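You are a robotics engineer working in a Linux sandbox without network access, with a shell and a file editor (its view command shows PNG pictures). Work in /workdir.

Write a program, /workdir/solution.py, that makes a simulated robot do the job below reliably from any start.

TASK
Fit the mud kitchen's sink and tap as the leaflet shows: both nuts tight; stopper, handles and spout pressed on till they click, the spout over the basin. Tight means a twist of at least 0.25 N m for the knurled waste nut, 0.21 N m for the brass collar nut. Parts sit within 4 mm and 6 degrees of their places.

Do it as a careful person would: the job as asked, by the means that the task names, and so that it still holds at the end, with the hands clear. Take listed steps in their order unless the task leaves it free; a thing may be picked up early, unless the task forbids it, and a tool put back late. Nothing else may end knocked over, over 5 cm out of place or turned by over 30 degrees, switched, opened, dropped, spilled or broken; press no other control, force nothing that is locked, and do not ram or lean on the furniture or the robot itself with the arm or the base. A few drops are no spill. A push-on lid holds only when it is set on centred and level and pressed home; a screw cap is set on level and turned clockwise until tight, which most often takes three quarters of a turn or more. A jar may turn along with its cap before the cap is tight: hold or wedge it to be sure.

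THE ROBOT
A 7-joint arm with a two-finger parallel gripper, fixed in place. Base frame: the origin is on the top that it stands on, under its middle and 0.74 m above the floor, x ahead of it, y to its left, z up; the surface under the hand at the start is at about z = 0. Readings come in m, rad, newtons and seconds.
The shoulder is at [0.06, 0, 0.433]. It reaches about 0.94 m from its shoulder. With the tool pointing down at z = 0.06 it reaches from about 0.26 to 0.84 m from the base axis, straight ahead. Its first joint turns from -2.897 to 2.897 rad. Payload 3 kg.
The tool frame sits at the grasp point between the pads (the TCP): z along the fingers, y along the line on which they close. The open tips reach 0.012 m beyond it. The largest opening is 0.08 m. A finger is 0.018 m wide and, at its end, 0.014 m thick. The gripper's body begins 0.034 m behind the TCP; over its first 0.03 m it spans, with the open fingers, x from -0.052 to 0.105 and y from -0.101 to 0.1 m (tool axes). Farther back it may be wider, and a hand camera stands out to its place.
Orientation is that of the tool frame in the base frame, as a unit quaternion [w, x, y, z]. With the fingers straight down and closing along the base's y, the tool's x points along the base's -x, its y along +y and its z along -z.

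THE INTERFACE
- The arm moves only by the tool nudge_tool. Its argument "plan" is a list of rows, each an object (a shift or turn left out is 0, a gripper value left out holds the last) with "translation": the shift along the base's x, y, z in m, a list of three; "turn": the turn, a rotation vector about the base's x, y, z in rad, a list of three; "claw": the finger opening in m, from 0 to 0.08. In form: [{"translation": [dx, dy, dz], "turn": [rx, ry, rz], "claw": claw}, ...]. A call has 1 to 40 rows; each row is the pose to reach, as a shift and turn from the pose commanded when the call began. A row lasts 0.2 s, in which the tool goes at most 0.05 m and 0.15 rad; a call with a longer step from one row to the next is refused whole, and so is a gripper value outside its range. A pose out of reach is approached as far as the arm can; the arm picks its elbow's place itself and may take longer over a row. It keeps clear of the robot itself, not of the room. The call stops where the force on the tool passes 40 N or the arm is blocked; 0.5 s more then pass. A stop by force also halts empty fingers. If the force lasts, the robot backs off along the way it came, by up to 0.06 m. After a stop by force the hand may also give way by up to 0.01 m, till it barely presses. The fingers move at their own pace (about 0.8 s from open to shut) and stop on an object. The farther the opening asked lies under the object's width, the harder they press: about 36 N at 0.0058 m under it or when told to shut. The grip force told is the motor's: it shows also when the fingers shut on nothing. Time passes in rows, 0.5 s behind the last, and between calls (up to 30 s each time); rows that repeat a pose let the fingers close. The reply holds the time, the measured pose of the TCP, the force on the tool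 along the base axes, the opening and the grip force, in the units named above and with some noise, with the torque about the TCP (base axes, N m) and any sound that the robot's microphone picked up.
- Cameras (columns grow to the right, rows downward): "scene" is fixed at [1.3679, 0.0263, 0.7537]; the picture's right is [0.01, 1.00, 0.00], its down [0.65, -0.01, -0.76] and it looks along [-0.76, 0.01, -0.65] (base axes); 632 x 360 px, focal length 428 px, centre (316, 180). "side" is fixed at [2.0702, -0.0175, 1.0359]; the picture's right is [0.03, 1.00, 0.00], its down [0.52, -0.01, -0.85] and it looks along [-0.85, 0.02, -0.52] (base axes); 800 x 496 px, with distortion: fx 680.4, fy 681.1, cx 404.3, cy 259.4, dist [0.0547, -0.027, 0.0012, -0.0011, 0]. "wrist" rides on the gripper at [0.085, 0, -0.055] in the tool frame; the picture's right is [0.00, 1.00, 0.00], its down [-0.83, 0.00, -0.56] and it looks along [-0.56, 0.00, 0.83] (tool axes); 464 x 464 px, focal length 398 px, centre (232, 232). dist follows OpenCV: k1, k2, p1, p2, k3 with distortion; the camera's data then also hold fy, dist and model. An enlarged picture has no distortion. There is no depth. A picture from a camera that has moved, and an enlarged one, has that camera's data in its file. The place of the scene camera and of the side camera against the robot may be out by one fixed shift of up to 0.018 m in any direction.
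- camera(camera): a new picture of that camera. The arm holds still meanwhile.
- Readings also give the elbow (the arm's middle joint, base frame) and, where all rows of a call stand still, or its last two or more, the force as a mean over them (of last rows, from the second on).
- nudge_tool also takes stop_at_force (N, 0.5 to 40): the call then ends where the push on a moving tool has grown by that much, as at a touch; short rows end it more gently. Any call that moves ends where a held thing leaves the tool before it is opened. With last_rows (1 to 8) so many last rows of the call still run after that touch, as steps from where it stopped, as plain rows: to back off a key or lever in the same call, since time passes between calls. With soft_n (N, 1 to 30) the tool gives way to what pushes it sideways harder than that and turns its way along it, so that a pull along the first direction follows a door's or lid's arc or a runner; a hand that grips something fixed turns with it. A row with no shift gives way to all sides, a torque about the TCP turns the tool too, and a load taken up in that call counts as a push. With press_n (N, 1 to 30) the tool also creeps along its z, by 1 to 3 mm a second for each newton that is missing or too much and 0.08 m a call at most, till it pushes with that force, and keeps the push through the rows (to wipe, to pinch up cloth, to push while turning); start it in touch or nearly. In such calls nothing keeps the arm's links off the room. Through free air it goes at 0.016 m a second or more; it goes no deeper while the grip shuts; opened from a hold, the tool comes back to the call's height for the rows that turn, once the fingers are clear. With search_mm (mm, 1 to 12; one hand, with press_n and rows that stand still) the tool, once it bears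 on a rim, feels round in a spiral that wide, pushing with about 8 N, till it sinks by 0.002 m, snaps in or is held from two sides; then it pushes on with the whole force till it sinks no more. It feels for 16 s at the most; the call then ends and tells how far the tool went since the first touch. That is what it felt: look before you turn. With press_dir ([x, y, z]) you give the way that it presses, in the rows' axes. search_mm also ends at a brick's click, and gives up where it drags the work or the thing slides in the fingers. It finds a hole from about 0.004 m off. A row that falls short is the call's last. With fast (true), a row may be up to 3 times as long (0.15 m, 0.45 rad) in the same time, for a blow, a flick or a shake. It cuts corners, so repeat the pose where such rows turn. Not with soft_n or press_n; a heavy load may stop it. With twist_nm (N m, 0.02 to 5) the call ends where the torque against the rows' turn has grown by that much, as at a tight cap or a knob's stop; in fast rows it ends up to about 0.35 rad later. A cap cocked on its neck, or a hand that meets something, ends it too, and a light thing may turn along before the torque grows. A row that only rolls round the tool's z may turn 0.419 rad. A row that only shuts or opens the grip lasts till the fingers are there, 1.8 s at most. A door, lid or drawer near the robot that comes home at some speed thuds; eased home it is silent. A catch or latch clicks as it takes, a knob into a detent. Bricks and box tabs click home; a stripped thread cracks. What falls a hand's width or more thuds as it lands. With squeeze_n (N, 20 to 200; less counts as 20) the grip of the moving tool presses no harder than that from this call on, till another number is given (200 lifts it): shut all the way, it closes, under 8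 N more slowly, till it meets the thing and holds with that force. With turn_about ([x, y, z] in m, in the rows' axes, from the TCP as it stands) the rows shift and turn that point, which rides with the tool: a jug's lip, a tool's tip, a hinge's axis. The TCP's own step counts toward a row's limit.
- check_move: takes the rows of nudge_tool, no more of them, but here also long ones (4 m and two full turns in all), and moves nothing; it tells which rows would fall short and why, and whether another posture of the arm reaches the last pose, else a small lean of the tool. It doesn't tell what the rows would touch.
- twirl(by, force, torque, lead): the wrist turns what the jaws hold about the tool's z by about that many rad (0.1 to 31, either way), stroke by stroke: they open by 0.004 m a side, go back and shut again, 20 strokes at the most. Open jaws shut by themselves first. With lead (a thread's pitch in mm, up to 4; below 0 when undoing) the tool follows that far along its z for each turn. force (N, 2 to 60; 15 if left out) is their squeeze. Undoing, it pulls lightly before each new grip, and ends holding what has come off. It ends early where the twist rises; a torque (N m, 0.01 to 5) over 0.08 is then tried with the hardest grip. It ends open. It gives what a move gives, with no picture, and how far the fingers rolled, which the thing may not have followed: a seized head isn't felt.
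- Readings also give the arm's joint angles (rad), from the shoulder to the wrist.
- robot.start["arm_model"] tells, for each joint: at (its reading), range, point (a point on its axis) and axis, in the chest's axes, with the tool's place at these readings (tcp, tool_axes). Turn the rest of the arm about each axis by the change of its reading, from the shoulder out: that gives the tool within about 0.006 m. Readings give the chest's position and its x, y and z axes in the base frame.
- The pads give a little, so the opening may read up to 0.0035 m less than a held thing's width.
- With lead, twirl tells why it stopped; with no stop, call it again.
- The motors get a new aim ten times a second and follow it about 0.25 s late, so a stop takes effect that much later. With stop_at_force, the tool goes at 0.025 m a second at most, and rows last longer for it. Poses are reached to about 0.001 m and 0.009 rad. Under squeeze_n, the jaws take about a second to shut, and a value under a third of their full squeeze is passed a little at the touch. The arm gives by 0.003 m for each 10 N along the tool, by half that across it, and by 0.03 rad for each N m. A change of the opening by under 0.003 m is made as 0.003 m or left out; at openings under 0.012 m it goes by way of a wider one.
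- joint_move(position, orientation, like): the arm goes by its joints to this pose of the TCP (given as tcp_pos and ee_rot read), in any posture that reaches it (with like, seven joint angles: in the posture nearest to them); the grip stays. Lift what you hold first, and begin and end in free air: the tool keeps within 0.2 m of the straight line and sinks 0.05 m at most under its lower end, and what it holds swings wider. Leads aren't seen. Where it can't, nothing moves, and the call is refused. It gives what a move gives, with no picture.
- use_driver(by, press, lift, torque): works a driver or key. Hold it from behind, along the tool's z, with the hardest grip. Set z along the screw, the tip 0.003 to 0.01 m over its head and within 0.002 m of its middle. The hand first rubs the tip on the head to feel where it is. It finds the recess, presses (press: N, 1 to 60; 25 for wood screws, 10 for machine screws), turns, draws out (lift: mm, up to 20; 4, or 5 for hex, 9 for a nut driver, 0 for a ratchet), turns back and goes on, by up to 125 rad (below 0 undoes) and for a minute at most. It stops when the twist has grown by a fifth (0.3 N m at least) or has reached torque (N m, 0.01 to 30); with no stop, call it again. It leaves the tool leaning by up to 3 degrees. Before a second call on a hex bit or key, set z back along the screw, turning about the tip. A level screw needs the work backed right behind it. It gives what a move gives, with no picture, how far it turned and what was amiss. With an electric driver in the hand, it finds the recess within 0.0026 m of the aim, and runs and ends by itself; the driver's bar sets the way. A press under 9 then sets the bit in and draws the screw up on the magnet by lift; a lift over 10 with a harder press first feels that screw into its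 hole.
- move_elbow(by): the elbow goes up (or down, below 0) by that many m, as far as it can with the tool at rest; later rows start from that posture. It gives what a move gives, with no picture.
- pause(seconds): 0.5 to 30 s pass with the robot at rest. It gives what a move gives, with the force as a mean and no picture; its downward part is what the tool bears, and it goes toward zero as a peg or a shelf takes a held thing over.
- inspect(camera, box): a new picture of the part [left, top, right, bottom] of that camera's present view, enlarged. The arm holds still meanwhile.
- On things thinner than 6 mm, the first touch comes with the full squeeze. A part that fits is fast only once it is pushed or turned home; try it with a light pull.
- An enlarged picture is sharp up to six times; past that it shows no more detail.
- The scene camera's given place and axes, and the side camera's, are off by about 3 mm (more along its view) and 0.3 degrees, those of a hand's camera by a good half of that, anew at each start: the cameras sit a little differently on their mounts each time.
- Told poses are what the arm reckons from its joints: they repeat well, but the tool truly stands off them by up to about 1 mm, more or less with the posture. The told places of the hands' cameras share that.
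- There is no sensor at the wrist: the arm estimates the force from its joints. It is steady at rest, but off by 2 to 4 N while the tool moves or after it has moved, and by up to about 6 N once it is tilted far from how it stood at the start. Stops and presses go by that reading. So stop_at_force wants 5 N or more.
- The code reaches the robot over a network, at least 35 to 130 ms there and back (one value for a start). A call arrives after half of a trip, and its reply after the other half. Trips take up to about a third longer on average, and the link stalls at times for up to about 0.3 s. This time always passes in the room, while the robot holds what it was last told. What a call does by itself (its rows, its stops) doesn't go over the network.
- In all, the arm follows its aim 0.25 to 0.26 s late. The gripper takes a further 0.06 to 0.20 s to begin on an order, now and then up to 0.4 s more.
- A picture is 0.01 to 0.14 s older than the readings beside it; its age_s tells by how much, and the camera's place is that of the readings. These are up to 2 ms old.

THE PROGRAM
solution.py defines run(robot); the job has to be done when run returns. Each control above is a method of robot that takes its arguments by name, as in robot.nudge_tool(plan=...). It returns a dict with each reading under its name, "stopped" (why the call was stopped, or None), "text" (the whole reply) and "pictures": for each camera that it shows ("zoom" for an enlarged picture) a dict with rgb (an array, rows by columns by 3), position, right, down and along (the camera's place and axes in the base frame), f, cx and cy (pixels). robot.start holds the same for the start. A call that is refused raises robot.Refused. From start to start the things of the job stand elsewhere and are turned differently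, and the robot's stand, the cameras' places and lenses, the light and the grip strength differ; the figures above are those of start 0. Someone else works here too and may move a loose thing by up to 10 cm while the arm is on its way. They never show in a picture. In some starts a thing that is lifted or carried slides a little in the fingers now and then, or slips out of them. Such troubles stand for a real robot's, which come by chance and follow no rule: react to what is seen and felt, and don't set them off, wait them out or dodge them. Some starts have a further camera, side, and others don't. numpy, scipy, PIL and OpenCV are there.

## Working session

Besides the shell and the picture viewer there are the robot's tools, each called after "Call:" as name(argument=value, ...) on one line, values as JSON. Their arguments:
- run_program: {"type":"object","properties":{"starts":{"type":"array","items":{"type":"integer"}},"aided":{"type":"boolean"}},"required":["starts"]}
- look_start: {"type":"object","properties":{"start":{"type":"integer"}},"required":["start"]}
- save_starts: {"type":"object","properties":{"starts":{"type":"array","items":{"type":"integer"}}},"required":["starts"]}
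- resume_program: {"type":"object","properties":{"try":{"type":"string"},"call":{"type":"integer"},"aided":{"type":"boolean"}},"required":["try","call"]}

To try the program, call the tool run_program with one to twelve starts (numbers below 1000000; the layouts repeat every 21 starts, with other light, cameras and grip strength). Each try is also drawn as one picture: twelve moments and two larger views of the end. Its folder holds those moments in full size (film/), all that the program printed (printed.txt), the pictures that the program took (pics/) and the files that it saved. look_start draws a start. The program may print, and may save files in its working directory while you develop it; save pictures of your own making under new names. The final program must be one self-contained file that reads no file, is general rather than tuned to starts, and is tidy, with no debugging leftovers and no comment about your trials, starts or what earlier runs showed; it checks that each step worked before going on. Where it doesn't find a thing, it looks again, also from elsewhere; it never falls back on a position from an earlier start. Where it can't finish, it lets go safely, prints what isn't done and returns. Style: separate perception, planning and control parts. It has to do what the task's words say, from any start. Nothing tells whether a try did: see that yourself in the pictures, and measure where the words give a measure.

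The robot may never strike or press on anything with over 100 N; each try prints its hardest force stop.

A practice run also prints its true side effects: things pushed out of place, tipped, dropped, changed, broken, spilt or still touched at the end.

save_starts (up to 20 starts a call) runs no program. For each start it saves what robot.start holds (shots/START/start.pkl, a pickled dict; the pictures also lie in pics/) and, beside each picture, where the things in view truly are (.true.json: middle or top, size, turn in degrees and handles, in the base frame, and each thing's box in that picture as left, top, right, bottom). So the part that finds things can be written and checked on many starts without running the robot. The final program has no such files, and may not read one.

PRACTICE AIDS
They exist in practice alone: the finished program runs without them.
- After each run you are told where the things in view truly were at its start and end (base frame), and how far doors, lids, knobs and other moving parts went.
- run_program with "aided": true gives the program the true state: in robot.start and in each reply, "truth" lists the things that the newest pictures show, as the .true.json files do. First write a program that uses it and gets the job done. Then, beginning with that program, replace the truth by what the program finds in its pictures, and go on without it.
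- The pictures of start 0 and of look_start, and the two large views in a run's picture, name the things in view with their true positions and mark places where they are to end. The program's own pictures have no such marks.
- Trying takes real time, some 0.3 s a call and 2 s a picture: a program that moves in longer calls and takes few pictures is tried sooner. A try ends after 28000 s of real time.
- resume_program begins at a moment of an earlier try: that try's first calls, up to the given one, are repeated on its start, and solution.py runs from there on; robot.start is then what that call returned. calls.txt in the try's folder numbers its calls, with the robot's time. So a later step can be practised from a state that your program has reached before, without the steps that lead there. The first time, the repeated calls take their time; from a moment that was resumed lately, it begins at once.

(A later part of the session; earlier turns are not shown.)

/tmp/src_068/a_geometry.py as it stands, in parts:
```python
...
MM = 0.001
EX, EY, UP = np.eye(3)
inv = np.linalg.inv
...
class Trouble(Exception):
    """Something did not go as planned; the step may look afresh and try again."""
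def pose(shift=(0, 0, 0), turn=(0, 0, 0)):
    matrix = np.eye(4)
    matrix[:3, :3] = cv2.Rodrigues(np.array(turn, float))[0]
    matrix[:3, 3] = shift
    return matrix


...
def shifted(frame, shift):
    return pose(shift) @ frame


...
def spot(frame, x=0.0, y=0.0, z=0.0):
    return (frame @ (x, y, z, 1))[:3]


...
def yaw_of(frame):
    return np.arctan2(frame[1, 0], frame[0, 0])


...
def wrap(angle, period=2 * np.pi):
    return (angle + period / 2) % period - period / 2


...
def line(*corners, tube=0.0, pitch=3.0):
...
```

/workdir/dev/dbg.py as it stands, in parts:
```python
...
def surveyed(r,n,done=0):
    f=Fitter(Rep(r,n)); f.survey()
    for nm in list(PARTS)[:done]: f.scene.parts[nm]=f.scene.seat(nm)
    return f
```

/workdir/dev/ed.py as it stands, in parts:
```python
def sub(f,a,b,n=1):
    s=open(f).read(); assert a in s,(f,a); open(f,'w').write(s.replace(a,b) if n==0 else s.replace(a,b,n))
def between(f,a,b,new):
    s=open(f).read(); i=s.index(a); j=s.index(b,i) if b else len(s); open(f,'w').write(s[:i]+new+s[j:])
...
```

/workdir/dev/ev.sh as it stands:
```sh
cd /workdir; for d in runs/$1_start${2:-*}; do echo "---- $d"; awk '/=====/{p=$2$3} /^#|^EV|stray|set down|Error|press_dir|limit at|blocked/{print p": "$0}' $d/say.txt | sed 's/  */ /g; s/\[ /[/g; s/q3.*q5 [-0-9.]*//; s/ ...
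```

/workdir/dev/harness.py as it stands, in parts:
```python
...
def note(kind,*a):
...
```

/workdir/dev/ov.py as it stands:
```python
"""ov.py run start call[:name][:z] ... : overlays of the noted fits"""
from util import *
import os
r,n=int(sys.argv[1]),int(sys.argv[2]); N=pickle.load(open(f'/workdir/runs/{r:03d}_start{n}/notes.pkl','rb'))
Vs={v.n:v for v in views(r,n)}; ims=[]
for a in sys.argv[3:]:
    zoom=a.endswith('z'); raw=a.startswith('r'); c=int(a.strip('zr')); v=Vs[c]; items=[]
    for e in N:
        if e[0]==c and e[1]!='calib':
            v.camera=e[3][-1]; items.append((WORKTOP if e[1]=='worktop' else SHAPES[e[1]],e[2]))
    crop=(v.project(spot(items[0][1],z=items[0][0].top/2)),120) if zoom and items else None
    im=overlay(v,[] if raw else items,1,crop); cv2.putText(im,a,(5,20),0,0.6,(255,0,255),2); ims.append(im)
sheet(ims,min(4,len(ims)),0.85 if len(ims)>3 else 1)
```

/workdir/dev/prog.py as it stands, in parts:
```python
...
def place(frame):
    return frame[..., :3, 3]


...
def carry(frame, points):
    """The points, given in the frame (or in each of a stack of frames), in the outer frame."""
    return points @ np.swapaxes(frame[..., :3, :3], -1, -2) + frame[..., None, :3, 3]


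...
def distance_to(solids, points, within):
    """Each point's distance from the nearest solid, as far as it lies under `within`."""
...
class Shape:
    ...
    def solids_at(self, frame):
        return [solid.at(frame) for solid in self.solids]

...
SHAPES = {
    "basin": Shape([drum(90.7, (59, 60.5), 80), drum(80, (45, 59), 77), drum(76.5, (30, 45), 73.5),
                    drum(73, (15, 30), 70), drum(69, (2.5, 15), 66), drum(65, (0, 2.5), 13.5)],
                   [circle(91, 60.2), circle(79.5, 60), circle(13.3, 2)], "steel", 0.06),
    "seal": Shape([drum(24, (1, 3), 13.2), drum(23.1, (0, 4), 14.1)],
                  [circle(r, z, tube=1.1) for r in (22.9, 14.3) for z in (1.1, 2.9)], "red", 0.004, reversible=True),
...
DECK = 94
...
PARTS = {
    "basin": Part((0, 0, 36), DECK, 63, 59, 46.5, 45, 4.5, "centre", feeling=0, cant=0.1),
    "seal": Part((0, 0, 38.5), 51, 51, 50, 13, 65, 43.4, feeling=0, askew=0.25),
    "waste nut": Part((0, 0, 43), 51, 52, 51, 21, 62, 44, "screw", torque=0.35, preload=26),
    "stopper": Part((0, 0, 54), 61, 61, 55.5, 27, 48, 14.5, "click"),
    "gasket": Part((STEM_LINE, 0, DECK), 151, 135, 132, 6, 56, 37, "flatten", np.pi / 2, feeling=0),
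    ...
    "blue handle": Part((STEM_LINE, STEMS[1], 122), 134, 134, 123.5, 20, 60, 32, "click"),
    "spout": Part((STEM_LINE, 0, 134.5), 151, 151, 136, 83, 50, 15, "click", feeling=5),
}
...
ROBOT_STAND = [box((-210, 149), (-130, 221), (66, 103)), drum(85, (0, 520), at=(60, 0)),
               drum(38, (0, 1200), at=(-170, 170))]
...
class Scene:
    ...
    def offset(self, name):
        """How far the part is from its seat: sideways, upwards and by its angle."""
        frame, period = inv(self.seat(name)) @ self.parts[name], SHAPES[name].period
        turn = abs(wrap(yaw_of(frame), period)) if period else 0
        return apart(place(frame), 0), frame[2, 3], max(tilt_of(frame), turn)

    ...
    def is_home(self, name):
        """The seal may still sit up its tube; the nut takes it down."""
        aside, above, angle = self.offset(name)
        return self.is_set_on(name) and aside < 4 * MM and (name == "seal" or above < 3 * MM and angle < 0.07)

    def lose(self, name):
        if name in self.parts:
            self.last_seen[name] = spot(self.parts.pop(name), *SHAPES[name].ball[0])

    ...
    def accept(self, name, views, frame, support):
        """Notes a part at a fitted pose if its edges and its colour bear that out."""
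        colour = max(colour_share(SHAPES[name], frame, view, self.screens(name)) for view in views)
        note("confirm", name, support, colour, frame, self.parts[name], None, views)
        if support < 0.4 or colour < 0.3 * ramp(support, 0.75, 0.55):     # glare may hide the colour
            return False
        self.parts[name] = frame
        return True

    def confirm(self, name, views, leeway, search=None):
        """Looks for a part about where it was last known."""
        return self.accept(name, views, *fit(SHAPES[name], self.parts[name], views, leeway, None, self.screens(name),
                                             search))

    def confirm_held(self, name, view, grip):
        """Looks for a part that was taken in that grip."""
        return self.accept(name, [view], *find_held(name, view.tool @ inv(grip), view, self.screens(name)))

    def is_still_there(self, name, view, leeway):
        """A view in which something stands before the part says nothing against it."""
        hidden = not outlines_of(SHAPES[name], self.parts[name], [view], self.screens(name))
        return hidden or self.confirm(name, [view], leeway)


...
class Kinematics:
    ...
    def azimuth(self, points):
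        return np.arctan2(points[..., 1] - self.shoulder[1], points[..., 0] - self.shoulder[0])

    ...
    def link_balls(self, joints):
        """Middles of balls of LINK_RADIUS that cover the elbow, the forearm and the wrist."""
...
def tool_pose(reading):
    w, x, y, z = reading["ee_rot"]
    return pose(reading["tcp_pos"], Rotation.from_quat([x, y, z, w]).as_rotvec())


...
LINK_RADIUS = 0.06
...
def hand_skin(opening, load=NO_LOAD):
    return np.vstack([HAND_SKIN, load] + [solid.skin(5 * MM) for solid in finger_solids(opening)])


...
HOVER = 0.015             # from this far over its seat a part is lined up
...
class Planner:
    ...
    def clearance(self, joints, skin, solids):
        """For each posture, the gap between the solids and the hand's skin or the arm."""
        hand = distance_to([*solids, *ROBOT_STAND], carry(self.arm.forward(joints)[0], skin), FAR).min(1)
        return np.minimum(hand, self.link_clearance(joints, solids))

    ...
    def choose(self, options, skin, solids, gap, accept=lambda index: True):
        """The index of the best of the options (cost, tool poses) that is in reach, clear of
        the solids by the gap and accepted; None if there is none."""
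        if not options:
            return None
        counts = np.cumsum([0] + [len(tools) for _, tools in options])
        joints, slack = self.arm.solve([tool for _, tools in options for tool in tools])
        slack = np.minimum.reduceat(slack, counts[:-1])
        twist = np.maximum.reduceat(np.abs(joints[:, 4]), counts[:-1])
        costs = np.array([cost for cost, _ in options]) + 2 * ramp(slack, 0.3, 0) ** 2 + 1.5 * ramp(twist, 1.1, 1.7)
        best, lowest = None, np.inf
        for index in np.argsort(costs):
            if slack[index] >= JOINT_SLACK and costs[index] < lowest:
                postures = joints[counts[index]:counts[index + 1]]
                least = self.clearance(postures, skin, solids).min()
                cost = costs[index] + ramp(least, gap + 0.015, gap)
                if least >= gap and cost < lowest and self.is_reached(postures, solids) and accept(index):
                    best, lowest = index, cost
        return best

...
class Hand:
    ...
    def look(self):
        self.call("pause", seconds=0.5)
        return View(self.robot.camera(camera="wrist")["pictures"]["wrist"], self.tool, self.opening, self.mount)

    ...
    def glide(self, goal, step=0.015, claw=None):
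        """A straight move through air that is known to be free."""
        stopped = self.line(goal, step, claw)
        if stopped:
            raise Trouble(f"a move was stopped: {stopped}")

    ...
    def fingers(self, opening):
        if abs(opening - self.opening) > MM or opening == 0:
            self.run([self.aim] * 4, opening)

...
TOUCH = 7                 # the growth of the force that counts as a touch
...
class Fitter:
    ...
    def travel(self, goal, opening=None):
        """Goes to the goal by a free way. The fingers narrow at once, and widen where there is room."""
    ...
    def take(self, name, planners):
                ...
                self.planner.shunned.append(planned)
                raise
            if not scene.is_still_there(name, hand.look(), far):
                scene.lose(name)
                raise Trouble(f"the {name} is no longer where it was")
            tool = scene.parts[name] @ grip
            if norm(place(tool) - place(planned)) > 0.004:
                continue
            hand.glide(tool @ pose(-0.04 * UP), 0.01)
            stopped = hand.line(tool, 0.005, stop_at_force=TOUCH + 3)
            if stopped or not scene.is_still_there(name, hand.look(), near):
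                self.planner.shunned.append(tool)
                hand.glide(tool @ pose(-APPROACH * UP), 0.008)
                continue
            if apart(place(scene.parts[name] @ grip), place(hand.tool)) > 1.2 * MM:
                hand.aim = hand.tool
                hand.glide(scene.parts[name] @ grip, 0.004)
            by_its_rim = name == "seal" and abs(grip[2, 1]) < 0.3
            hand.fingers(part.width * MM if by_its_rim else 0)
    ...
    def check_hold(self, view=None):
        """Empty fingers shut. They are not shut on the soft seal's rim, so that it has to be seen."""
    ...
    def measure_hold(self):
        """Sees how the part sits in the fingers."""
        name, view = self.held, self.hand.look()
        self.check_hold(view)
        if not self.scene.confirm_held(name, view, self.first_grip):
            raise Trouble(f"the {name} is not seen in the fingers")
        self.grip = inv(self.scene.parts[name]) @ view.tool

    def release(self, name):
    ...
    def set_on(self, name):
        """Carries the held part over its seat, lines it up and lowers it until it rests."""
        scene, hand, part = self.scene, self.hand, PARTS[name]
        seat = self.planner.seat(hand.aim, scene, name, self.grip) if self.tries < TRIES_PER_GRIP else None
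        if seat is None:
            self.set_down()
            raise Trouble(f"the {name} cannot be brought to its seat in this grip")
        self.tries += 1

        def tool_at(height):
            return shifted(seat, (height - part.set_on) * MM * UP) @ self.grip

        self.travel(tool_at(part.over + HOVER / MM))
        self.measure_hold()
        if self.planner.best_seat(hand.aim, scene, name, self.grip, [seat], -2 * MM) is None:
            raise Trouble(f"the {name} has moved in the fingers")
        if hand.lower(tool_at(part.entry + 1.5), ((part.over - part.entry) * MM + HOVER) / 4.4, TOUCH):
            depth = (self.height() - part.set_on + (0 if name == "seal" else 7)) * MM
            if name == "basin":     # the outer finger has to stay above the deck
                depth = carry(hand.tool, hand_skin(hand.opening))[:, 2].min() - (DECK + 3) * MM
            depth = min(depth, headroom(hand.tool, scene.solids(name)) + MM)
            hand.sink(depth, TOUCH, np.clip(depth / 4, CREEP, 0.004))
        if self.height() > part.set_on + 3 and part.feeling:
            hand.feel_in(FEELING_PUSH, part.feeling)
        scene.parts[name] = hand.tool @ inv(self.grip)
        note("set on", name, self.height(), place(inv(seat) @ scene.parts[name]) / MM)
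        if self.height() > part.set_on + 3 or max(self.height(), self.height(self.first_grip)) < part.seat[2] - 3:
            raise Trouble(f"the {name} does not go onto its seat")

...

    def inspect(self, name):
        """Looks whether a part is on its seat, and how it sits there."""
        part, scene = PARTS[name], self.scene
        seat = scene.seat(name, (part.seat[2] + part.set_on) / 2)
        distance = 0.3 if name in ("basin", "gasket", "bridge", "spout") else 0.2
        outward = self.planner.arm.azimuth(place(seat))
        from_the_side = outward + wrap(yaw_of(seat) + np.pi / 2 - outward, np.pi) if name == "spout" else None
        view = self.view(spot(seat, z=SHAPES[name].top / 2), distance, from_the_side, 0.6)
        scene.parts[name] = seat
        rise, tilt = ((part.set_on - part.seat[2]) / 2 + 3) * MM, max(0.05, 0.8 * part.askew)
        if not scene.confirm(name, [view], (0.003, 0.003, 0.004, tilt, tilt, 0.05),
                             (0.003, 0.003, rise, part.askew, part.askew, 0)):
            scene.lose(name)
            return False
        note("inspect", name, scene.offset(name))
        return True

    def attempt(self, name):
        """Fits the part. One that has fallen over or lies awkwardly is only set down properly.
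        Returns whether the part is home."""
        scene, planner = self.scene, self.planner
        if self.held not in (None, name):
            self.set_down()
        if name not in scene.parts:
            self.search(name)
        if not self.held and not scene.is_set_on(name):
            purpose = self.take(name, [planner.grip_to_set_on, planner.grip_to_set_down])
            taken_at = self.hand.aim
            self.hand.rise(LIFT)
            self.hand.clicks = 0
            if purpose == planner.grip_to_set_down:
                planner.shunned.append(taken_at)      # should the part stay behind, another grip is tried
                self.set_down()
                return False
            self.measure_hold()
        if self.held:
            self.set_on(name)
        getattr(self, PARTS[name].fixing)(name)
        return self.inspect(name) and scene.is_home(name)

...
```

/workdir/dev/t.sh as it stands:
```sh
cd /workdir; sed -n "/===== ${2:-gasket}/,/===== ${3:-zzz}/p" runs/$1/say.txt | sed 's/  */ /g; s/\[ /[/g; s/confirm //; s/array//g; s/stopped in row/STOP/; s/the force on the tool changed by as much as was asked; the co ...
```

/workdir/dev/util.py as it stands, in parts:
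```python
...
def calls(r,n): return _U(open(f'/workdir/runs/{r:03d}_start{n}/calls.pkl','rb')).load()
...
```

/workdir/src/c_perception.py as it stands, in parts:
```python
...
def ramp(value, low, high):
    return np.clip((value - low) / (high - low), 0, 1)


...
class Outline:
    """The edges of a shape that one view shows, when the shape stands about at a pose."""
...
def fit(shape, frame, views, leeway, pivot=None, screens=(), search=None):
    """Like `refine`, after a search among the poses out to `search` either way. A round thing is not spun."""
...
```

```bash
cd /workdir; sh dev/t.sh 068_start52 gasket bridge | head -70; echo; grep -n "=====" runs/068_start49/say.txt; sh dev/ev.sh 068 49
```

```text
===== gasket
 219 4 t494 [423.9 445.4 172. ] F [-1.2, 1.0, -0.5] w 0.0559 
 220 16 t499 [253.3 223.9 149.2] F [-0.7, 0.2, 2.3] w 0.0559 
 221 5 t500 [248.2 217.9 83.6] F [-3.3, -0.5, 0.5] w 0.0559 
* 223 gasket sup 0.87 col 0.93 [230.2 203.3 20. ] d [-0.4 -0.3 0. ] r [0. 0. 0.005]
 224 3 t503 [245.2 215.6 70.7] F [-0.2, 0.5, 18.0] w 0.0559 
 225 9 {'saf': 10} t504 [245.7 215.7 69.9] F [-1.3, -0.7, 0.4] w 0.0559  STOP 3: 
 226 2 t505 [247.8 217.7 84.3] F [-1.5, -0.4, 0.4] w 0.0559 
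 227 11 t516 [254.1 222.3 86.4] F [-2.2, -0.9, 0.1] w 0.0559 
* 229 gasket sup 0.90 col 0.92 [230.4 203.4 20. ] d [0.2 -0.1 0. ] r [0. 0. 0.002]
 230 3 t518 [254.3 222.6 65.9] F [-2.7, -0.1, 1.5] w 0.0559 
 231 9 {'saf': 10} t521 [254.1 222.4 32.5] F [-2.2, 1.5, 2.3] w 0.0559  STOP 9: 
 232 7 t523 [253.5 222.6 85.4] F [-1.4, 0.8, 0.6] w 0.0559 
 233 11 t528 [248.5 218.3 84.8] F [-1.3, 0.4, 0.3] w 0.0559 
* 235 gasket sup 0.88 col 0.93 [230.3 203.5 20. ] d [-0. 0.2 0. ] r [0. 0. -0.001]
 236 3 t531 [244. 215.3 72.9] F [-0.3, 0.9, 0.9] w 0.0559  STOP 3: the force on the tool passed its limit at 40 N 
# a move was stopped: STOP 3: the force on the tool passed its limit at 40 N 
 237 8 {'saf': 28} t533 [244.4 215.5 112.5] F [-0.9, 1.1, -0.5] w 0.0559 
 238 2 t536 [248. 217.9 83.7] F [-0.8, 1.3, 0.4] w 0.0559 
* 240 gasket sup 0.89 col 0.92 [230.3 203.5 20. ] d [-0. 0.1 0. ] r [0. 0. -0.001]
 241 3 t539 [244.3 215.3 73.1] F [-0.6, 0.3, 0.5] w 0.0559  STOP 3: the force on the tool passed its limit at 40 N 
# a move was stopped: STOP 3: the force on the tool passed its limit at 40 N 
 242 9 {'saf': 28} t541 [244.4 215.2 112.5] F [-1.5, -0.1, -0.1] w 0.0559 
 243 2 t544 [247.5 218.3 84. ] F [-3.5, -0.6, 0.8] w 0.0559 
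* 245 gasket sup 0.88 col 0.92 [230.3 203.3 20. ] d [-0.2 -0.2 0. ] r [0. 0. -0.002]
 246 3 t547 [244.6 216. 70.8] F [-0.5, -0.1, 15.3] w 0.0559 
 247 9 {'saf': 10} t548 [244.9 216. 69.9] F [-2.4, 0.0, 3.9] w 0.0559  STOP 3: 
 248 2 t549 [248.1 217.8 84.9] F [-1.6, 1.9, 0.8] w 0.0559 
 249 10 t570 [269.1 222.5 86.1] F [-4.0, -1.5, 3.8] w 0.0559 
* 251 gasket sup 0.89 col 0.91 [230. 203. 20.] d [-0.4 -0.1 0. ] r [0. 0. 0.003]
 252 3 t573 [269.5 223.4 80.9] F [7.0, 1.3, 36.5] w 0.0559 
 253 9 {'saf': 10} t574 [269.9 224. 80. ] F [-1.6, -0.8, 1.5] w 0.0559  STOP 2: the force on the tool passed its limit at 47 N 
 254 2 t575 [269.2 221.3 86.9] F [-2.0, 0.5, 2.5] w 0.0559 
 255 14 t585 [261. 235.6 106.5] F [-1.5, 0.5, 0.2] w 0.0559 
 256 1 t586 [256.8 231.9 101.8] F [-2.0, 1.9, -0.2] w 0.0559 
 257 2 t587 [241.2 214.5 85.9] F [0.1, 1.2, 0.1] w 0.0559 
* 259 gasket sup 0.88 col 0.93 [230.5 203.3 20. ] d [0.5 -0.1 0. ] r [0. 0. -0.]
 260 2 t590 [240.2 213.2 66.2] F [0.1, 0.2, 0.6] w 0.0559 
 261 8 {'saf': 10} t592 [238.4 209.9 25.7] F [-1.0, 0.4, 0.8] w 0.0559 
* 263 gasket sup 0.81 col 0.95 [230.4 203.4 20. ] d [0. 0.2 0. ] r [0. 0. 0.001]
 264 4 t595 [238.4 209.9 25.6] F [-1.8, 0.6, 0.9] w 0.0376 
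 265 5 t597 [238.1 210.1 66.2] F [-1.4, 0.2, 0.2] w 0.0376 
* 267 gasket sup 0.81 col 0.94 [231.5 203.1 60.4] d [0.8 0.1 0.1] r [-0.002 -0.008 -0.024]
# no way is free; trying again
 268 8 {'saf': 28} t605 [237.9 210.7 105.6] F [-2.3, 0.0, -0.1] w 0.0374 
* 270 gasket sup 0.81 col 0.92 [231.3 203.8 99.9] d [0. 0. -0.] r [0.016 0.008 -0.001]
 271 17 t612 [460.3 297.9 206.1] F [-1.6, 0.3, 1.1] w 0.0374 
 272 2 t613 [459.9 297.3 171.2] F [-3.0, 1.0, 2.2] w 0.0374 
* 274 gasket sup 0.82 col 0.93 [450.3 297.4 166.2] d [0.1 -0.1 0.1] r [0.002 -0.005 -0. ]
 275 2 {'saf': 7} t616 [459.8 297.6 165. ] F [-2.6, 1.4, 1.5] w 0.0374 
 276 2 {'saf': 7} t617 [459.7 297.7 158.1] F [-3.2, 0.0, 1.0] w 0.0374 
 277 2 {'saf': 7} t618 [459.8 298.7 151.1] F [-2.4, -0.2, 0.9] w 0.0374 
 278 2 {'saf': 7} t619 [459.6 298.2 143.9] F [-3.0, -1.5, 1.1] w 0.0374 
 279 1 {'saf': 7} t620 [459.6 298.1 141.7] F [-3.2, -1.1, 1.1] w 0.0374 
 280 4 {'saf': 7} t621 [460. 298.2 138.6] F [-1.1, -0.3, -0.3] w 0.0374  STOP 4: 
* 280 set on gasket 133.2968 [0.301 0.167 1.297]
 281 4 t622 [459.7 298.3 139.8] F [-2.8, -1.1, 1.5] w 0.0564 
 282 11 {'saf': 15} t625 [465. 298.9 189.2] F [-0.6, 0.3, 1.1] w 0.0564 
 283 1 t626 [456.3 298.5 195.5] F [-1.2, -0.3, 0.4] w 0.0564 
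 284 1 t627 [450.4 298.4 199.3] F [-1.4, 0.6, 1.0] w 0.0564 
* 286 gasket sup 0.93 col 0.82 [450.3 298.3 133. ] d [-0.3 0.2 -0.2] r [-0.002 -0. 0.003]
 287 3 t630 [450.2 298.4 178.6] F [-1.1, 1.3, 0.2] w 0.0564 
 288 9 {'saf': 10} t632 [450.3 298. 139. ] F [-2.9, 0.8, 0.5] w 0.0564 
* 290 gasket sup 0.84 col 0.87 [450.2 298.2 133.1] d [-0.1 -0.2 0.1] r [-0.001 0.004 -0. ]
 291 4 t635 [450.2 298.1 139.1] F [-2.7, 1.2, 0.5] w 0.0369 
 292 1 {'saf': 15} t636 [450.2 298.1 139.1] F [-2.8, 1.2, 0.5] w 0.0369 
 293 1 {'saf': 28} t637 [450.2 298.1 139.1] F [-4.6, -0.3, 6.1] w 0.0369 
 294 1 {'saf': 28} t638 [450.3 298.1 138.9] F [-7.6, -0.3, 10.3] w 0.0369 
 295 1 {'saf': 28} t638 [450.7 298.4 137.5] F [-6.7, 0.5, 12.4] w 0.0369 
 296 1 {'saf': 28} t639 [450.8 298.3 136. ] F [-4.8, 0.0, 12.1] w 0.0369 

25:===== basin
53:===== seal
79:===== waste nut
114:===== stopper
144:===== gasket
588:===== bridge
617:===== collar nut
652:===== red handle
686:===== blue handle
727:===== spout
---- runs/068_start49
bluehandle: # the blue handle is no longer where it was
bluehandle: * 682 stray blue handle 0.82 mid [351.9 395.6 13.4] tilt 2 true [352.0, 396.0, 13.0] tilt 0
```

```bash
cd /workdir; sh dev/t.sh 068_start49 gasket bridge | grep -v "^ [0-9]* 1 {'saf': 28}" | head -90; cd dev; python ov.py 68 52 r223 r229 r251 r259; ls ../runs/068_start52 ../runs/068_start52/film; grep -n "stray\|search" ../runs/068_start52/say.txt | cut -c1-150
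```

```text
===== gasket
 152 4 t369 [535.9 77.7 170.1] F [-0.6, -0.4, 0.6] w 0.0561 
 153 10 t373 [315.4 144.8 94.6] F [0.6, 0.6, -2.7] w 0.0561 
 154 1 t373 [305.8 139.6 86. ] F [-0.5, 0.5, 0.1] w 0.0561 
* 156 gasket sup 0.86 col 0.94 [271. 175.1 20. ] d [-0.1 -0.3 -0. ] r [0. 0. -0.]
 157 3 t376 [306.2 139.6 66.1] F [0.4, 0.4, -0.3] w 0.0561 
 158 8 {'saf': 10} t379 [306. 139.6 25.9] F [-0.6, 0.2, -0.5] w 0.0561 
* 160 gasket sup 0.78 col 0.99 [271.2 174.8 20. ] d [-0.3 0.1 0. ] r [0. 0. 0.003]
 161 4 t382 [305.9 139.6 26. ] F [0.2, 0.0, 0.1] w 0.0366 
 162 6 t384 [305.8 139.2 65.9] F [0.4, 0.4, -0.9] w 0.0366 
* 164 gasket sup 0.82 col 0.99 [271. 174.8 60.1] d [0.4 0.4 0.4] r [0. -0.001 0.007]
 165 18 t391 [493.3 -71.7 200.7] F [2.0, -0.1, -0.7] w 0.0366 
 166 2 t392 [493.8 -71.6 171. ] F [0.7, -0.2, -1.1] w 0.0366 
* 168 gasket sup 0.86 col 0.97 [458.2 -36.4 166.8] d [0.1 -0. 0.1] r [-0. 0. 0.001]
 169 2 {'saf': 7} t396 [494.1 -72.3 164.8] F [-1.2, -0.8, -1.1] w 0.0366 
 170 2 {'saf': 7} t397 [493.7 -71.8 157.7] F [1.2, 1.2, 0.3] w 0.0366 
 171 2 {'saf': 7} t398 [492.8 -71.4 150.8] F [1.5, -0.5, -0.9] w 0.0366 
 172 2 {'saf': 7} t399 [493.3 -71.5 143.4] F [-1.1, 0.8, -0.2] w 0.0366 
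 173 1 {'saf': 7} t400 [493.1 -72.3 142.3] F [0.9, 1.8, 0.1] w 0.0366 
 174 5 {'saf': 7} t401 [494.7 -72.2 137.8] F [3.6, 0.6, -5.3] w 0.0366  STOP 4: 
* 174 set on gasket 132.2504 [-1.094 -0.76 0.25 ]
 175 4 t404 [494.7 -72.3 137.8] F [0.5, 0.8, -1.2] w 0.0558 
 176 11 {'saf': 15} t406 [493.5 -72. 188.5] F [-0.2, 0.3, 0.7] w 0.0558 
 177 2 t407 [458.2 -36.6 197.9] F [-1.4, 0.4, -0.9] w 0.0558 
* 179 gasket sup 0.94 col 0.89 [459.2 -36.9 132.3] d [0.2 0.2 0.3] r [0.001 -0.004 -0.001]
 180 2 t410 [459.1 -36.8 178.1] F [1.0, -0.4, -1.5] w 0.0558 
 181 9 {'saf': 10} t413 [459.1 -36.9 138.4] F [2.1, 0.1, -1.0] w 0.0558 
* 183 gasket sup 0.88 col 0.90 [459.2 -36.8 132.4] d [0.1 -0.1 0.1] r [-0. -0.001 0. ]
 184 4 t416 [459. -36.8 138.5] F [2.1, 0.1, -1.0] w 0.0369 
 185 2 {'saf': 15} t418 [459. -36.8 138.5] F [4.9, 0.1, -1.0] w 0.0366 
* 196 pushed 114.5042
* 198 gasket sup 0.88 col 0.95 [458.1 -36.7 114.3] d [0. 0.1 0. ] r [-0. -0.002 -0. ]
 199 2 t430 [458. -36.6 120.4] F [2.3, -0.1, 4.4] w 0.0366 
 200 4 t432 [456.6 -36.8 118.1] F [-2.1, -0.5, -0.4] w 0.0558 
 201 11 {'saf': 15} t435 [456.1 -36.2 168. ] F [1.7, -0.4, -0.1] w 0.0558 
 202 4 t437 [457. -36. 168.] F [-0.6, 0.1, -1.0] w 0.0338 
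 203 40 t446 [457.7 -35.7 173.1] F [0.0, 0.7, -0.2] w 0.0338 
 204 10 t448 [458.7 -36.3 174.6] F [-0.1, 1.2, 0.5] w 0.0338 
 205 9 {'saf': 7} t451 [458.8 -36.6 134.7] F [0.4, 0.5, -0.2] w 0.0338 
* 212 flatten 0.1203 11.8955
 213 5 t458 [458.8 -36.7 175.2] F [0.3, 1.1, 1.0] w 0.0338 
 214 4 t460 [458.8 -36.6 175.1] F [-0.5, 0.8, -0.3] w 0.0034 
 215 2 t462 [458.9 -36.6 197.3] F [-1.6, 0.9, -1.2] w 0.0034 
 216 26 t468 [435.3 -14. 204.4] F [-0.5, -1.0, -0.7] w 0.0034 
 217 2 t469 [435.7 -13.9 174.9] F [1.3, 0.3, 0.0] w 0.0034 
 218 11 {'saf': 7} t472 [435.8 -14. 123.7] F [0.4, 1.2, -0.2] w 0.0034 
* 224 flatten 0.1125 17.8174
 225 6 t479 [435. -13.7 174.3] F [0.9, 1.0, 0.9] w 0.0034 
 226 2 t480 [435.6 -14. 197.5] F [-0.9, 0.8, -2.0] w 0.0034 
 227 3 t481 [481.5 -59.5 204.9] F [-1.1, 0.4, 0.2] w 0.0034 
 228 2 t482 [480.8 -59.1 175.2] F [0.3, 1.4, -0.8] w 0.0034 
 229 12 {'saf': 7} t485 [481. -59.2 119.3] F [-0.4, 1.0, 0.6] w 0.0034 
* 233 flatten 0.1124 3.2974
 234 6 t490 [481. -59. 175.3] F [-0.5, -0.2, 0.1] w 0.0034 
 235 1 t491 [483.1 -64.2 183.9] F [-0.7, 0.7, -0.4] w 0.0034 
 236 5 t493 [489.8 -112.1 307.4] F [0.1, 0.1, -1.0] w 0.0797 
* 238 gasket sup 0.97 col 0.84 [459. -39. 98.6] d [-2.3 1.1 -14.3] r [-0.001 -0.004 -0.013]
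* 238 inspect gasket [0.003 0.005 0.013]
 239 4 t497 [489.9 -112.2 307. ] F [0.1, -0.1, -1.0] w 0.0341 
 240 10 t500 [471.4 -54. 203.8] F [-1.4, -1.1, 1.8] w 0.0341 
 241 6 t502 [457.6 -36.9 175.6] F [0.5, 1.3, -0.1] w 0.0341 
 242 9 {'saf': 7} t504 [457.8 -37. 135.1] F [1.0, 2.2, -0.1] w 0.0341 
* 247 flatten 0.1208 -0.6984
 248 5 t510 [457.8 -36.7 175.8] F [1.4, -0.5, 0.6] w 0.0341 
 249 4 t512 [457.9 -36.8 175.7] F [1.4, -0.5, 0.7] w 0.004 
 250 2 t513 [458.4 -36.9 197.1] F [0.1, 0.1, 0.0] w 0.004 
 251 26 t519 [435.8 -14.3 204.6] F [0.6, -1.0, -0.8] w 0.004 
 252 2 t520 [436.1 -14.1 174.3] F [0.2, 0.9, -0.7] w 0.004 
 253 11 {'saf': 7} t523 [435.6 -14.3 123.7] F [1.7, 1.2, -1.7] w 0.004 
* 258 flatten 0.1125 3.2972
 259 6 t529 [435.5 -14.1 174.2] F [0.2, -0.2, -0.9] w 0.004 
 260 2 t530 [436.1 -14.1 196.8] F [-1.0, 1.2, -0.5] w 0.004 
 261 4 t532 [481. -59.6 204.3] F [0.2, -1.1, -1.5] w 0.004 
 262 2 t533 [480.6 -59. 174.9] F [0.1, 1.7, -0.4] w 0.004 
 263 12 {'saf': 7} t536 [480.9 -59.3 118.3] F [0.3, 2.4, 1.0] w 0.004 
* 266 flatten 0.1123 1.3937
 267 6 t540 [480.8 -59.1 174.7] F [-0.5, 1.4, 0.4] w 0.004 
 268 1 t541 [485.1 -69.3 192.5] F [-0.1, 0.2, -0.8] w 0.004 
 269 4 t543 [490.2 -112.5 308.5] F [1.8, 0.8, 0.8] w 0.08 
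* 271 gasket sup 0.98 col 0.83 [459.1 -38.8 98.5] d [-2.2 0.9 -14.4] r [-0.004 0.002 -0.015]
* 271 inspect gasket [0.002 0.005 0.015]
 272 4 t547 [490.2 -112.5 308.3] F [1.8, 0.7, 0.8] w 0.0341 
 273 9 t549 [471.5 -54.2 203.3] F [-1.1, -0.9, 0.6] w 0.0341 
 274 7 t551 [457.6 -37.1 174. ] F [-0.3, -1.5, -0.4] w 0.0341 
 275 9 {'saf': 7} t554 [457.5 -36.6 134.5] F [-2.4, -0.5, -0.5] w 0.0341 
* 280 flatten 0.1204 -0.3033
 281 5 t560 [457.1 -36.5 174.7] F [0.9, -0.8, -2.1] w 0.0341 
 282 4 t562 [457.3 -36.6 174.7] F [1.0, -0.7, -2.1] w 0.0043 
 283 2 t564 [458.1 -36.4 196.7] F [-0.5, 0.4, -0.1] w 0.0043 
 284 26 t569 [436.7 -14.2 204.4] F [-1.3, -0.9, -0.3] w 0.0043 
../runs/068_start52:
calls.pkl
calls.txt
film
film.png
notes.pkl
pics
printed.txt
say.txt
solution.py

../runs/068_start52/film:
00_0s.png
01_29s.png
02_86s.png
03_124s.png
04_166s.png
05_226s.png
06_282s.png
07_399s.png
08_516s.png
09_707s.png
10_926s.png
11_1130s.png
13:* 26 search basin 0.91 (array([784.4, 430.4,   0. ]), 0)
14:* 26 search seal 0.88 (array([700.3, 220.4,  15.4]), 0)
15:* 26 search waste nut 0.94 (array([796.7, 210.5,   0. ]), 0)
16:* 26 search stopper 0.86 (array([784.7, 272.7,   0. ]), 0)
17:* 26 search gasket 0.79 (array([230.3, 203.8,  20. ]), 39)
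18:* 26 search bridge 0.89 (array([145.9, 397.7,   0. ]), 16)
19:* 26 search collar nut 0.91 (array([221.9, 552.6,   0. ]), 0)
20:* 26 search red handle 0.84 (array([142.6, 521.6,   0. ]), 56)
21:* 26 search blue handle 0.81 (array([ 11.5, 443.7,   0. ]), 79)
22:* 26 search spout 0.73 (array([182. , 101. ,  10.4]), 39)
57:* 70 stray basin 0.92 mid [772.7 404.2  30.4] tilt 1 true [773.0, 404.0, 31.0] tilt 0
72:* 92 stray basin 0.92 mid [743.4 360.7  30.3] tilt 0 true [743.0, 361.0, 31.0] tilt 0
```

View /workdir/v.png

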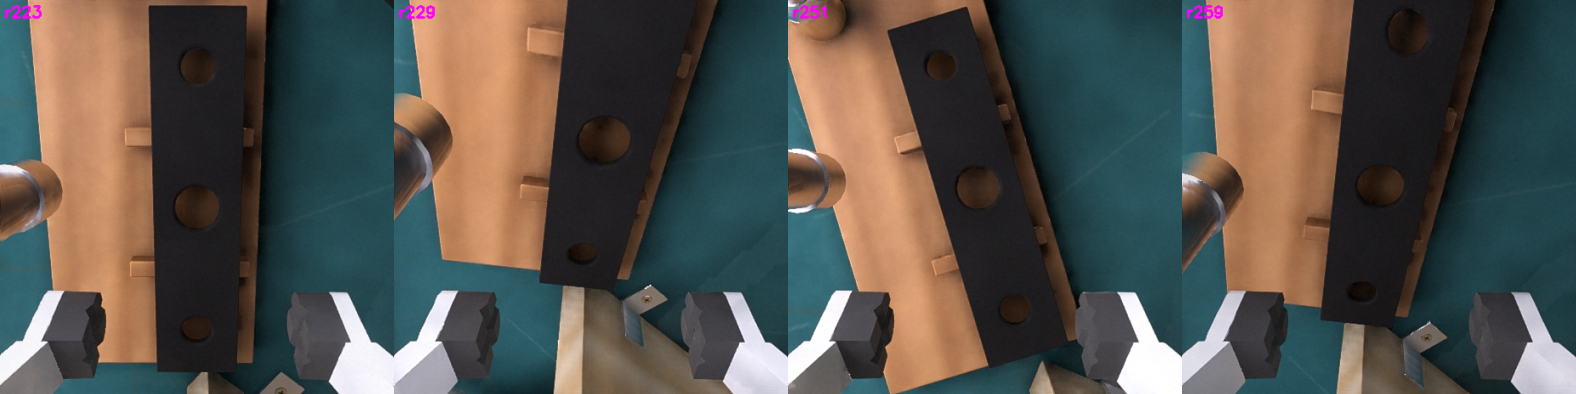

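```bash
cd /workdir/dev; cat dbg.py; cat > q47.py <<'E'
from dbg import *
f=surveyed(68,52,['basin','seal','waste nut','stopper'])
C=calls(68,52)['calls']; sc=f.scene; arm=f.planner.arm
for c in (224,225,231,236,241,246,252,253,261):
    r=C[c-1][2]; T=tool_pose(r); q=np.array(r['joint angles'])[None]
    sk=carry(T,hand_skin(0.056)); line=''
    for k,s in list(sc.others.items())+[('stand',ROBOT_STAND)]+[(p,SHAPES[p].solids_at(fr)) for p,fr in sc.parts.items() if p in('spout','bridge')]:
        d=distance_to(s,sk,0.1); dl=distance_to(s,arm.link_balls(q)[0],0.2)-LINK_RADIUS
        if min(d.min(),dl.min())<0.03: line+=' | %s hand %.1f at %s link %.1f(%d)'%(k,d.min()*1e3,np.round(hand_skin(0.056)[d.argmin()]*1e3),dl.min()*1e3,dl.argmin())
    print(c,place(T)*1e3,'z',T[:3,2],'x',T[:3,0],'F',r['wrist_force'],'M',r['moment'],q[0].round(2),'\n    ',line)
print(C[235][2]['text'][-400:])
E
python q47.py; cd ..; cat runs/06[58]_start*/say.txt runs/05[45]_start*/say.txt | grep "flatten" | awk '{h[int($4*1000+0.5)]++} END{for(k in h) print k,h[k]}' | sort -n | tr '\n' ';'; echo;  for n in basin "waste nut" stopper gasket bridge "collar nut" "red handle" "blue handle" spout; do echo "$n: $(cat runs/06[58]_start*/say.txt runs/05[45]_start*/say.txt | grep "inspect $n" | sed 's/.*\[//; s/\]//' | awk '{h[sprintf("%.0f",$2*1000)]++} END{for(k in h) print k":"h[k]}' | sort -n | tr '\n' ' ')"; done
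```

```text
"""state after the survey of a record"""
from util import *
import prog
class Rep:
    Refused=RuntimeError
    def __init__(s,r,n): d=calls(r,n); s.start=d['start']; s.c=d['calls']; s.i=0
    def __getattr__(s,name):
        def f(**k):
            nm,_,r=s.c[s.i]; s.i+=1; assert nm==name,(s.i,nm,name)
            if isinstance(r,Exception): raise r
            return r
        return f
prog.note=lambda *a:None
def surveyed(r,n,done=0):
    f=Fitter(Rep(r,n)); f.survey()
    for nm in list(PARTS)[:done]: f.scene.parts[nm]=f.scene.seat(nm)
    return f
111 5;112 76;113 21;114 3;115 8;116 1;119 1;120 42;121 14;
basin: -2:2 -1:32 -0:12 0:2 
waste nut: -1:1 -0:1 0:8 1:32 2:6 
stopper: -5:1 -4:4 -3:6 -2:2 -1:13 -0:12 0:6 1:7 
gasket: -2:2 -1:11 -0:9 0:4 1:10 2:8 3:6 4:5 5:2 
bridge: -1:9 -0:17 0:10 1:8 2:2 
collar nut: -3:6 -2:7 -1:12 -0:5 0:7 1:6 2:3 
red handle: -2:2 -1:15 -0:16 0:12 1:1 
blue handle: -1:9 -0:13 0:18 1:6 
spout: -9:1 -7:1 -6:2 -5:1 -4:1 -3:2 -2:2 -1:8 -0:9 0:15 1:11 2:4 4:1 6:6 7:2 Traceback (most recent call last):
  File "/workdir/dev/q47.py", line 2, in <module>
    f=surveyed(68,52,['basin','seal','waste nut','stopper'])
  File "/workdir/dev/dbg.py", line 16, in surveyed
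    for nm in list(PARTS)[:done]: f.scene.parts[nm]=f.scene.seat(nm)
              ~~~~~~~~~~~^^^^^^^
TypeError: slice indices must be integers or None or have an __index__ method
```

```bash
cd /workdir/dev; sed -i "s/\['basin','seal','waste nut','stopper'\]/4/" q47.py; python q47.py
```

```text
224 [245.2 215.6  70.7] z [-0.28 -0.23 -0.93] x [-0.72 -0.6   0.36] F [-0.2, 0.5, 18.0] M [0.76, -0.87, -0.07] [0.75 0.45 0.08 2.74 0.06 0.32 0.08] 
      | worktop hand 1.2 at [-52.   8. -46.] link 75.5(13) | spout hand 14.5 at [ 10. -42.  12.] link 95.2(13)
225 [245.7 215.7  69.9] z [-0.26 -0.22 -0.94] x [-0.73 -0.6   0.34] F [-1.3, -0.7, 0.4] M [0.08, -0.16, -0.02] [0.78 0.45 0.06 2.75 0.08 0.29 0.07] 
      | worktop hand 1.5 at [-52.   8. -46.] link 75.5(13) | spout hand 15.1 at [ 10. -42.  12.] link 93.8(13)
231 [254.1 222.4  32.5] z [ 0.  0. -1.] x [-0.67 -0.74 -0.  ] F [-2.2, 1.5, 2.3] M [-0.06, -0.11, -0.06] [ 0.85  0.68  0.    2.82  0.01 -0.35  0.01] 
      | worktop hand 1.6 at [-52.   0. -46.] link 60.6(13) | board hand 0.5 at [ 0. 28. 12.] link 122.4(13) | stand hand 17.4 at [111.  18. -67.] link 61.9(0) | spout hand 6.4 at [111. -18. -85.] link 47.2(13)
236 [244.  215.3  72.9] z [-0.3  -0.25 -0.92] x [-0.71 -0.59  0.39] F [-0.3, 0.9, 0.9] M [-0.12, -0.09, 0.09] [0.78 0.44 0.06 2.73 0.1  0.37 0.05] 
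      | worktop hand 1.7 at [-52.   8. -46.] link 75.4(13) | spout hand 12.8 at [ 10. -42.  12.] link 97.6(13)
241 [244.3 215.3  73.1] z [-0.3  -0.25 -0.92] x [-0.71 -0.59  0.39] F [-0.6, 0.3, 0.5] M [0.1, -0.19, 0.0] [0.78 0.44 0.06 2.73 0.09 0.37 0.05] 
      | worktop hand 1.6 at [-52.   8. -46.] link 75.6(13) | spout hand 12.9 at [ 10. -42.  12.] link 98.3(13)
246 [244.6 216.   70.8] z [-0.28 -0.22 -0.93] x [-0.72 -0.59  0.36] F [-0.5, -0.1, 15.3] M [0.75, -1.02, -0.02] [0.77 0.44 0.07 2.74 0.09 0.32 0.06] 
      | worktop hand 1.4 at [-52.   8. -46.] link 75.9(13) | spout hand 14.2 at [ 10. -42.  12.] link 95.2(13)
252 [269.5 223.4  80.9] z [-0.47 -0.17 -0.87] x [-0.8  -0.33  0.5 ] F [7.0, 1.3, 36.5] M [1.33, -2.26, -0.08] [0.65 0.46 0.1  2.6  0.26 0.58 0.1 ] 
      | worktop hand 1.4 at [-52.  16. -46.] link 50.5(13) | spout hand 23.2 at [ 10. -42.  12.] link 118.4(13)
253 [269.9 224.   80. ] z [-0.45 -0.17 -0.88] x [-0.81 -0.33  0.48] F [-1.6, -0.8, 1.5] M [0.08, -0.28, 0.06] [0.64 0.46 0.1  2.61 0.27 0.56 0.1 ] 
      | worktop hand 1.7 at [-52.  16. -46.] link 52.9(13) | spout hand 24.0 at [ 10. -42.  12.] link 117.6(13)
261 [238.4 209.9  25.7] z [-0.07 -0.08 -0.99] x [-0.66 -0.74  0.1 ] F [-1.0, 0.4, 0.8] M [-0.1, -0.15, -0.02] [ 0.87  0.67 -0.02  2.82 -0.06 -0.24  0.07] 
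      | worktop hand 13.0 at [-52.  -8. -73.] link 54.6(13) | board hand 1.5 at [-10. -28.   7.] link 114.8(13) | stand hand 5.6 at [111.  18. -49.] link 65.4(0) | spout hand 7.5 at [111. -18. -67.] link 42.0(13)
, 0.098, 0.368, 0.051]
elbow: [0.2049, 0.1509, 0.6842]
joints allow a turn about the tool's z of: [2.793, -4.538]
chest position: [0.0002, -0.0, 0.433]
chest axes: [[1.0, 0.0, 0.0], [0.0, 1.0, 0.0], [0.0, 0.0, 1.0]]
stops so far: 1, the hardest at 40 N
stopped in row 3: the force on the tool passed its limit at 40 N (the readings are from after the stop); the commanded pose is now the measured one
```

View /workdir/runs/068_start52/film/08_516s.png

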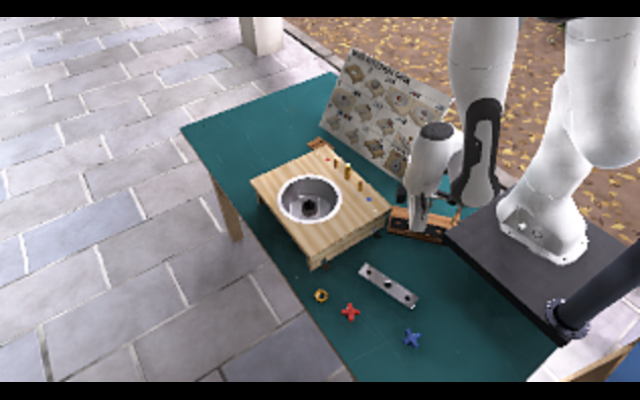

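```bash
cd /workdir/dev; cat > ed1.py <<'E'
from ed import *
sub(E,'''                least = self.clearance(postures, skin, solids).min()
''','''                on_the_way = np.vstack(np.linspace(postures[0], postures, 6 if len(postures) > 1 else 1))
                least = self.clearance(on_the_way, skin, solids).min()
''')
sub(E,'''        """The index of the best of the options (cost, tool poses) that is in reach, clear of
        the solids by the gap and accepted; None if there is none."""''','''        """The index of the best of the options (cost, tool poses) that is in reach, accepted and clear of
        the solids by the gap, all the way from its first pose to the others; None if there is none."""''')
sub(H,'''            hand.glide(tool @ pose(-0.04 * UP), 0.01)
            stopped = hand.line(tool, 0.005, stop_at_force=TOUCH + 3)
''','''            stopped = any(hand.line(tool @ pose(-back * UP), 0.005, stop_at_force=TOUCH + 3) for back in (0.04, 0))
''')
sub(H,'''        """Sees how the part sits in the fingers."""
        name, view = self.held, self.hand.look()
        self.check_hold(view)
        if not self.scene.confirm_held(name, view, self.first_grip):
            raise Trouble(f"the {name} is not seen in the fingers")
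        self.grip = inv(self.scene.parts[name]) @ view.tool
''','''        """Sees how the part sits in the fingers. Returns the picture."""
        name, view = self.held, self.hand.look()
        self.check_hold(view)
        if not any(self.scene.confirm_held(name, view, grip) for grip in (self.first_grip, self.grip)):
            raise Trouble(f"the {name} is not seen in the fingers")
        self.grip = inv(self.scene.parts[name]) @ view.tool
        return view
''')
sub(H,'''        self.travel(tool_at(part.over + HOVER / MM))
        self.measure_hold()
''','''        self.travel(tool_at(part.over + HOVER / MM))
        view = self.measure_hold()
        if name == "spout":       # it cannot be felt into its seat, as it would swing round in the fingers
            seat = shifted(seat, scene.seen_shift("collar nut", view))
''')
sub(B,'''"click", feeling=5)''','''"click", feeling=0)''')
sub(D,'''        if support < 0.4 or colour < 0.3 * ramp(support, 0.75, 0.55):     # glare may hide the colour
''','''        needed = 0.6 if name == "spout" and frame[2, 3] > DECK * MM else 0.4      # chrome before chrome misleads
        if support < needed or colour < 0.3 * ramp(support, 0.75, 0.55):          # glare may hide the colour
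''')
sub(D,'''    def is_still_there(''','''    def seen_shift(self, name, view):
        """How far from its seat a fitted part shows in the view: the arm's error in that posture."""
        shape, seat, screens = SHAPES[name], self.seat(name), self.screens(name)
        frame, support = fit(shape, seat, [view], (0.002, 0.002, 0, 0, 0, 0), None, screens, (0.004, 0.004, 0, 0, 0, 0))
        note("seen shift", support, len(Outline(shape, seat, view, screens)), (place(frame) - place(seat)) / MM)
        return (place(frame) - place(seat)) * (support > 0.7 and len(Outline(shape, seat, view, screens)) > 90)

    def is_still_there(''')
between(H,'    def inspect(self, name):','    def attempt(self, name):','''    def inspect(self, name):
        """Looks whether a part is on its seat, and how it sits there. One picture tells heights
        badly, so a part that does not seem to be home is looked at from a second side."""
        part, scene = PARTS[name], self.scene
        seat = scene.seat(name, (part.seat[2] + part.set_on) / 2)
        distance = 0.3 if name in ("basin", "gasket", "bridge", "spout") else 0.2
        outward = self.planner.arm.azimuth(place(seat))
        bearing = outward + wrap(yaw_of(seat) + np.pi / 2 - outward, np.pi) if name == "spout" else None
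        rise, tilt = ((part.set_on - part.seat[2]) / 2 + 3) * MM, max(0.05, 0.8 * part.askew)
        views, seen = [], False
        while len(views) < 2 and not (seen and scene.is_home(name)):
            views.append(self.view(spot(seat, z=SHAPES[name].top / 2), distance, bearing, 0.6))
            bearing = bearing_of(views[0].tool) + np.pi
            scene.parts[name] = seat
            seen = scene.confirm(name, views, (0.003, 0.003, 0.004, tilt, tilt, 0.05),
                                 (0.003, 0.003, rise, part.askew, part.askew, 0))
            if not seen:
                scene.lose(name)
            note("inspect", name, scene.offset(name)) if seen else None
        return seen

''')
E
cat ed.py; sed -n 1,135p ../src/a_geometry.py
```

```text
def sub(f,a,b,n=1):
    s=open(f).read(); assert a in s,(f,a); open(f,'w').write(s.replace(a,b) if n==0 else s.replace(a,b,n))
def between(f,a,b,new):
    s=open(f).read(); i=s.index(a); j=s.index(b,i) if b else len(s); open(f,'w').write(s[:i]+new+s[j:])
A,B,C,D,E,G,H=['/workdir/src/'+x for x in ('a_geometry.py','b_world.py','c_perception.py','d_finders.py','e_planning.py','g_control.py','h_job.py')]
"""Fits the mud kitchen's sink and tap in the order of the leaflet.

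Geometry    poses, solids and the shapes of the parts, the worktop and the robot
Perception  finds shapes in the wrist camera's pictures, by colour first and then by edges
Planning    chooses grips, viewpoints and paths that are in reach and clear of things
Control     moves the arm and the fingers and takes the pictures
The job     the steps of the leaflet, each one checked before the next begins

Poses are 4 x 4 matrices; units are metres, radians and newtons unless a name says otherwise.
"""
import itertools
from dataclasses import dataclass, field
from functools import cached_property

import cv2
import numpy as np
from scipy.ndimage import gaussian_filter1d
from scipy.optimize import least_squares
from scipy.spatial.transform import Rotation

# ======================================================================================
# Geometry
# ======================================================================================

MM = 0.001
EX, EY, UP = np.eye(3)
inv = np.linalg.inv
norm = np.linalg.norm


class Trouble(Exception):
    """Something did not go as planned; the step may look afresh and try again."""


def pose(shift=(0, 0, 0), turn=(0, 0, 0)):
    matrix = np.eye(4)
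    matrix[:3, :3] = cv2.Rodrigues(np.array(turn, float))[0]
    matrix[:3, 3] = shift
    return matrix


def poses(changes):
    """A stack of poses from rows of six numbers: a shift and a turn."""
    matrices = np.tile(np.eye(4), (len(changes), 1, 1))
    matrices[:, :3, :3], matrices[:, :3, 3] = Rotation.from_rotvec(changes[:, 3:]).as_matrix(), changes[:, :3]
    return matrices


def level(position, yaw=0.0):
    return pose(position, (0, 0, yaw))


def place(frame):
    return frame[..., :3, 3]


def shifted(frame, shift):
    return pose(shift) @ frame


def carry(frame, points):
    """The points, given in the frame (or in each of a stack of frames), in the outer frame."""
    return points @ np.swapaxes(frame[..., :3, :3], -1, -2) + frame[..., None, :3, 3]


def spot(frame, x=0.0, y=0.0, z=0.0):
    return (frame @ (x, y, z, 1))[:3]


def turn_between(first, second):
    return Rotation.from_matrix(second[:3, :3] @ first[:3, :3].T).as_rotvec()


def blend(first, second, share):
    """The pose that lies this share of the way from the first to the second."""
    result = pose(turn=share * turn_between(first, second)) @ first
    result[:3, 3] = place(first) + share * (place(second) - place(first))
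    return result


def yaw_of(frame):
    return np.arctan2(frame[1, 0], frame[0, 0])


def tilt_of(frame):
    return np.arccos(min(1.0, abs(frame[2, 2])))


def wrap(angle, period=2 * np.pi):
    return (angle + period / 2) % period - period / 2


def unit(vectors):
    return vectors / np.maximum(norm(vectors, axis=-1, keepdims=True), 1e-12)


def heading(angle):
    return np.stack([np.cos(angle), np.sin(angle), np.zeros_like(angle)], -1)


def apart(first, second):
    """The level distance between two points."""
    return norm((np.asarray(first) - second)[..., :2], axis=-1)


def hand_down(position, yaw=0.0, pitch=0.0, roll=0.0):
    """A tool pose with the fingers down and the camera looking along the yaw.

    Pitch leans the hand away from its camera's side, roll leans it towards a finger."""
    upright = level(position, yaw) @ np.diag([-1.0, 1, -1, 1])
    return upright @ pose(turn=(roll, 0, 0)) @ pose(turn=(0, pitch, 0))


@dataclass
class Solid:
    """A box, widened all round its z axis by a radius and drilled along it by a bore."""
    low: np.ndarray
    high: np.ndarray
    radius: float = 0.0
    bore: float = 0.0
    frame: np.ndarray = field(default_factory=pose)

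    def at(self, frame):
        return Solid(self.low, self.high, self.radius, self.bore, frame @ self.frame)

    def ball(self):
        """The middle and the radius of a ball that holds the solid."""
        half = (self.high - self.low) / 2
        return spot(self.frame, *(self.low + half)), np.hypot(norm(half[:2]) + self.radius, half[2])

    def corners(self):
        rim = self.radius * heading(np.arange(12) * np.pi / 6)
        corners = np.array(list(itertools.product(*zip(self.low, self.high))))
        return carry(self.frame, (corners[:, None] + rim).reshape(-1, 3))
```

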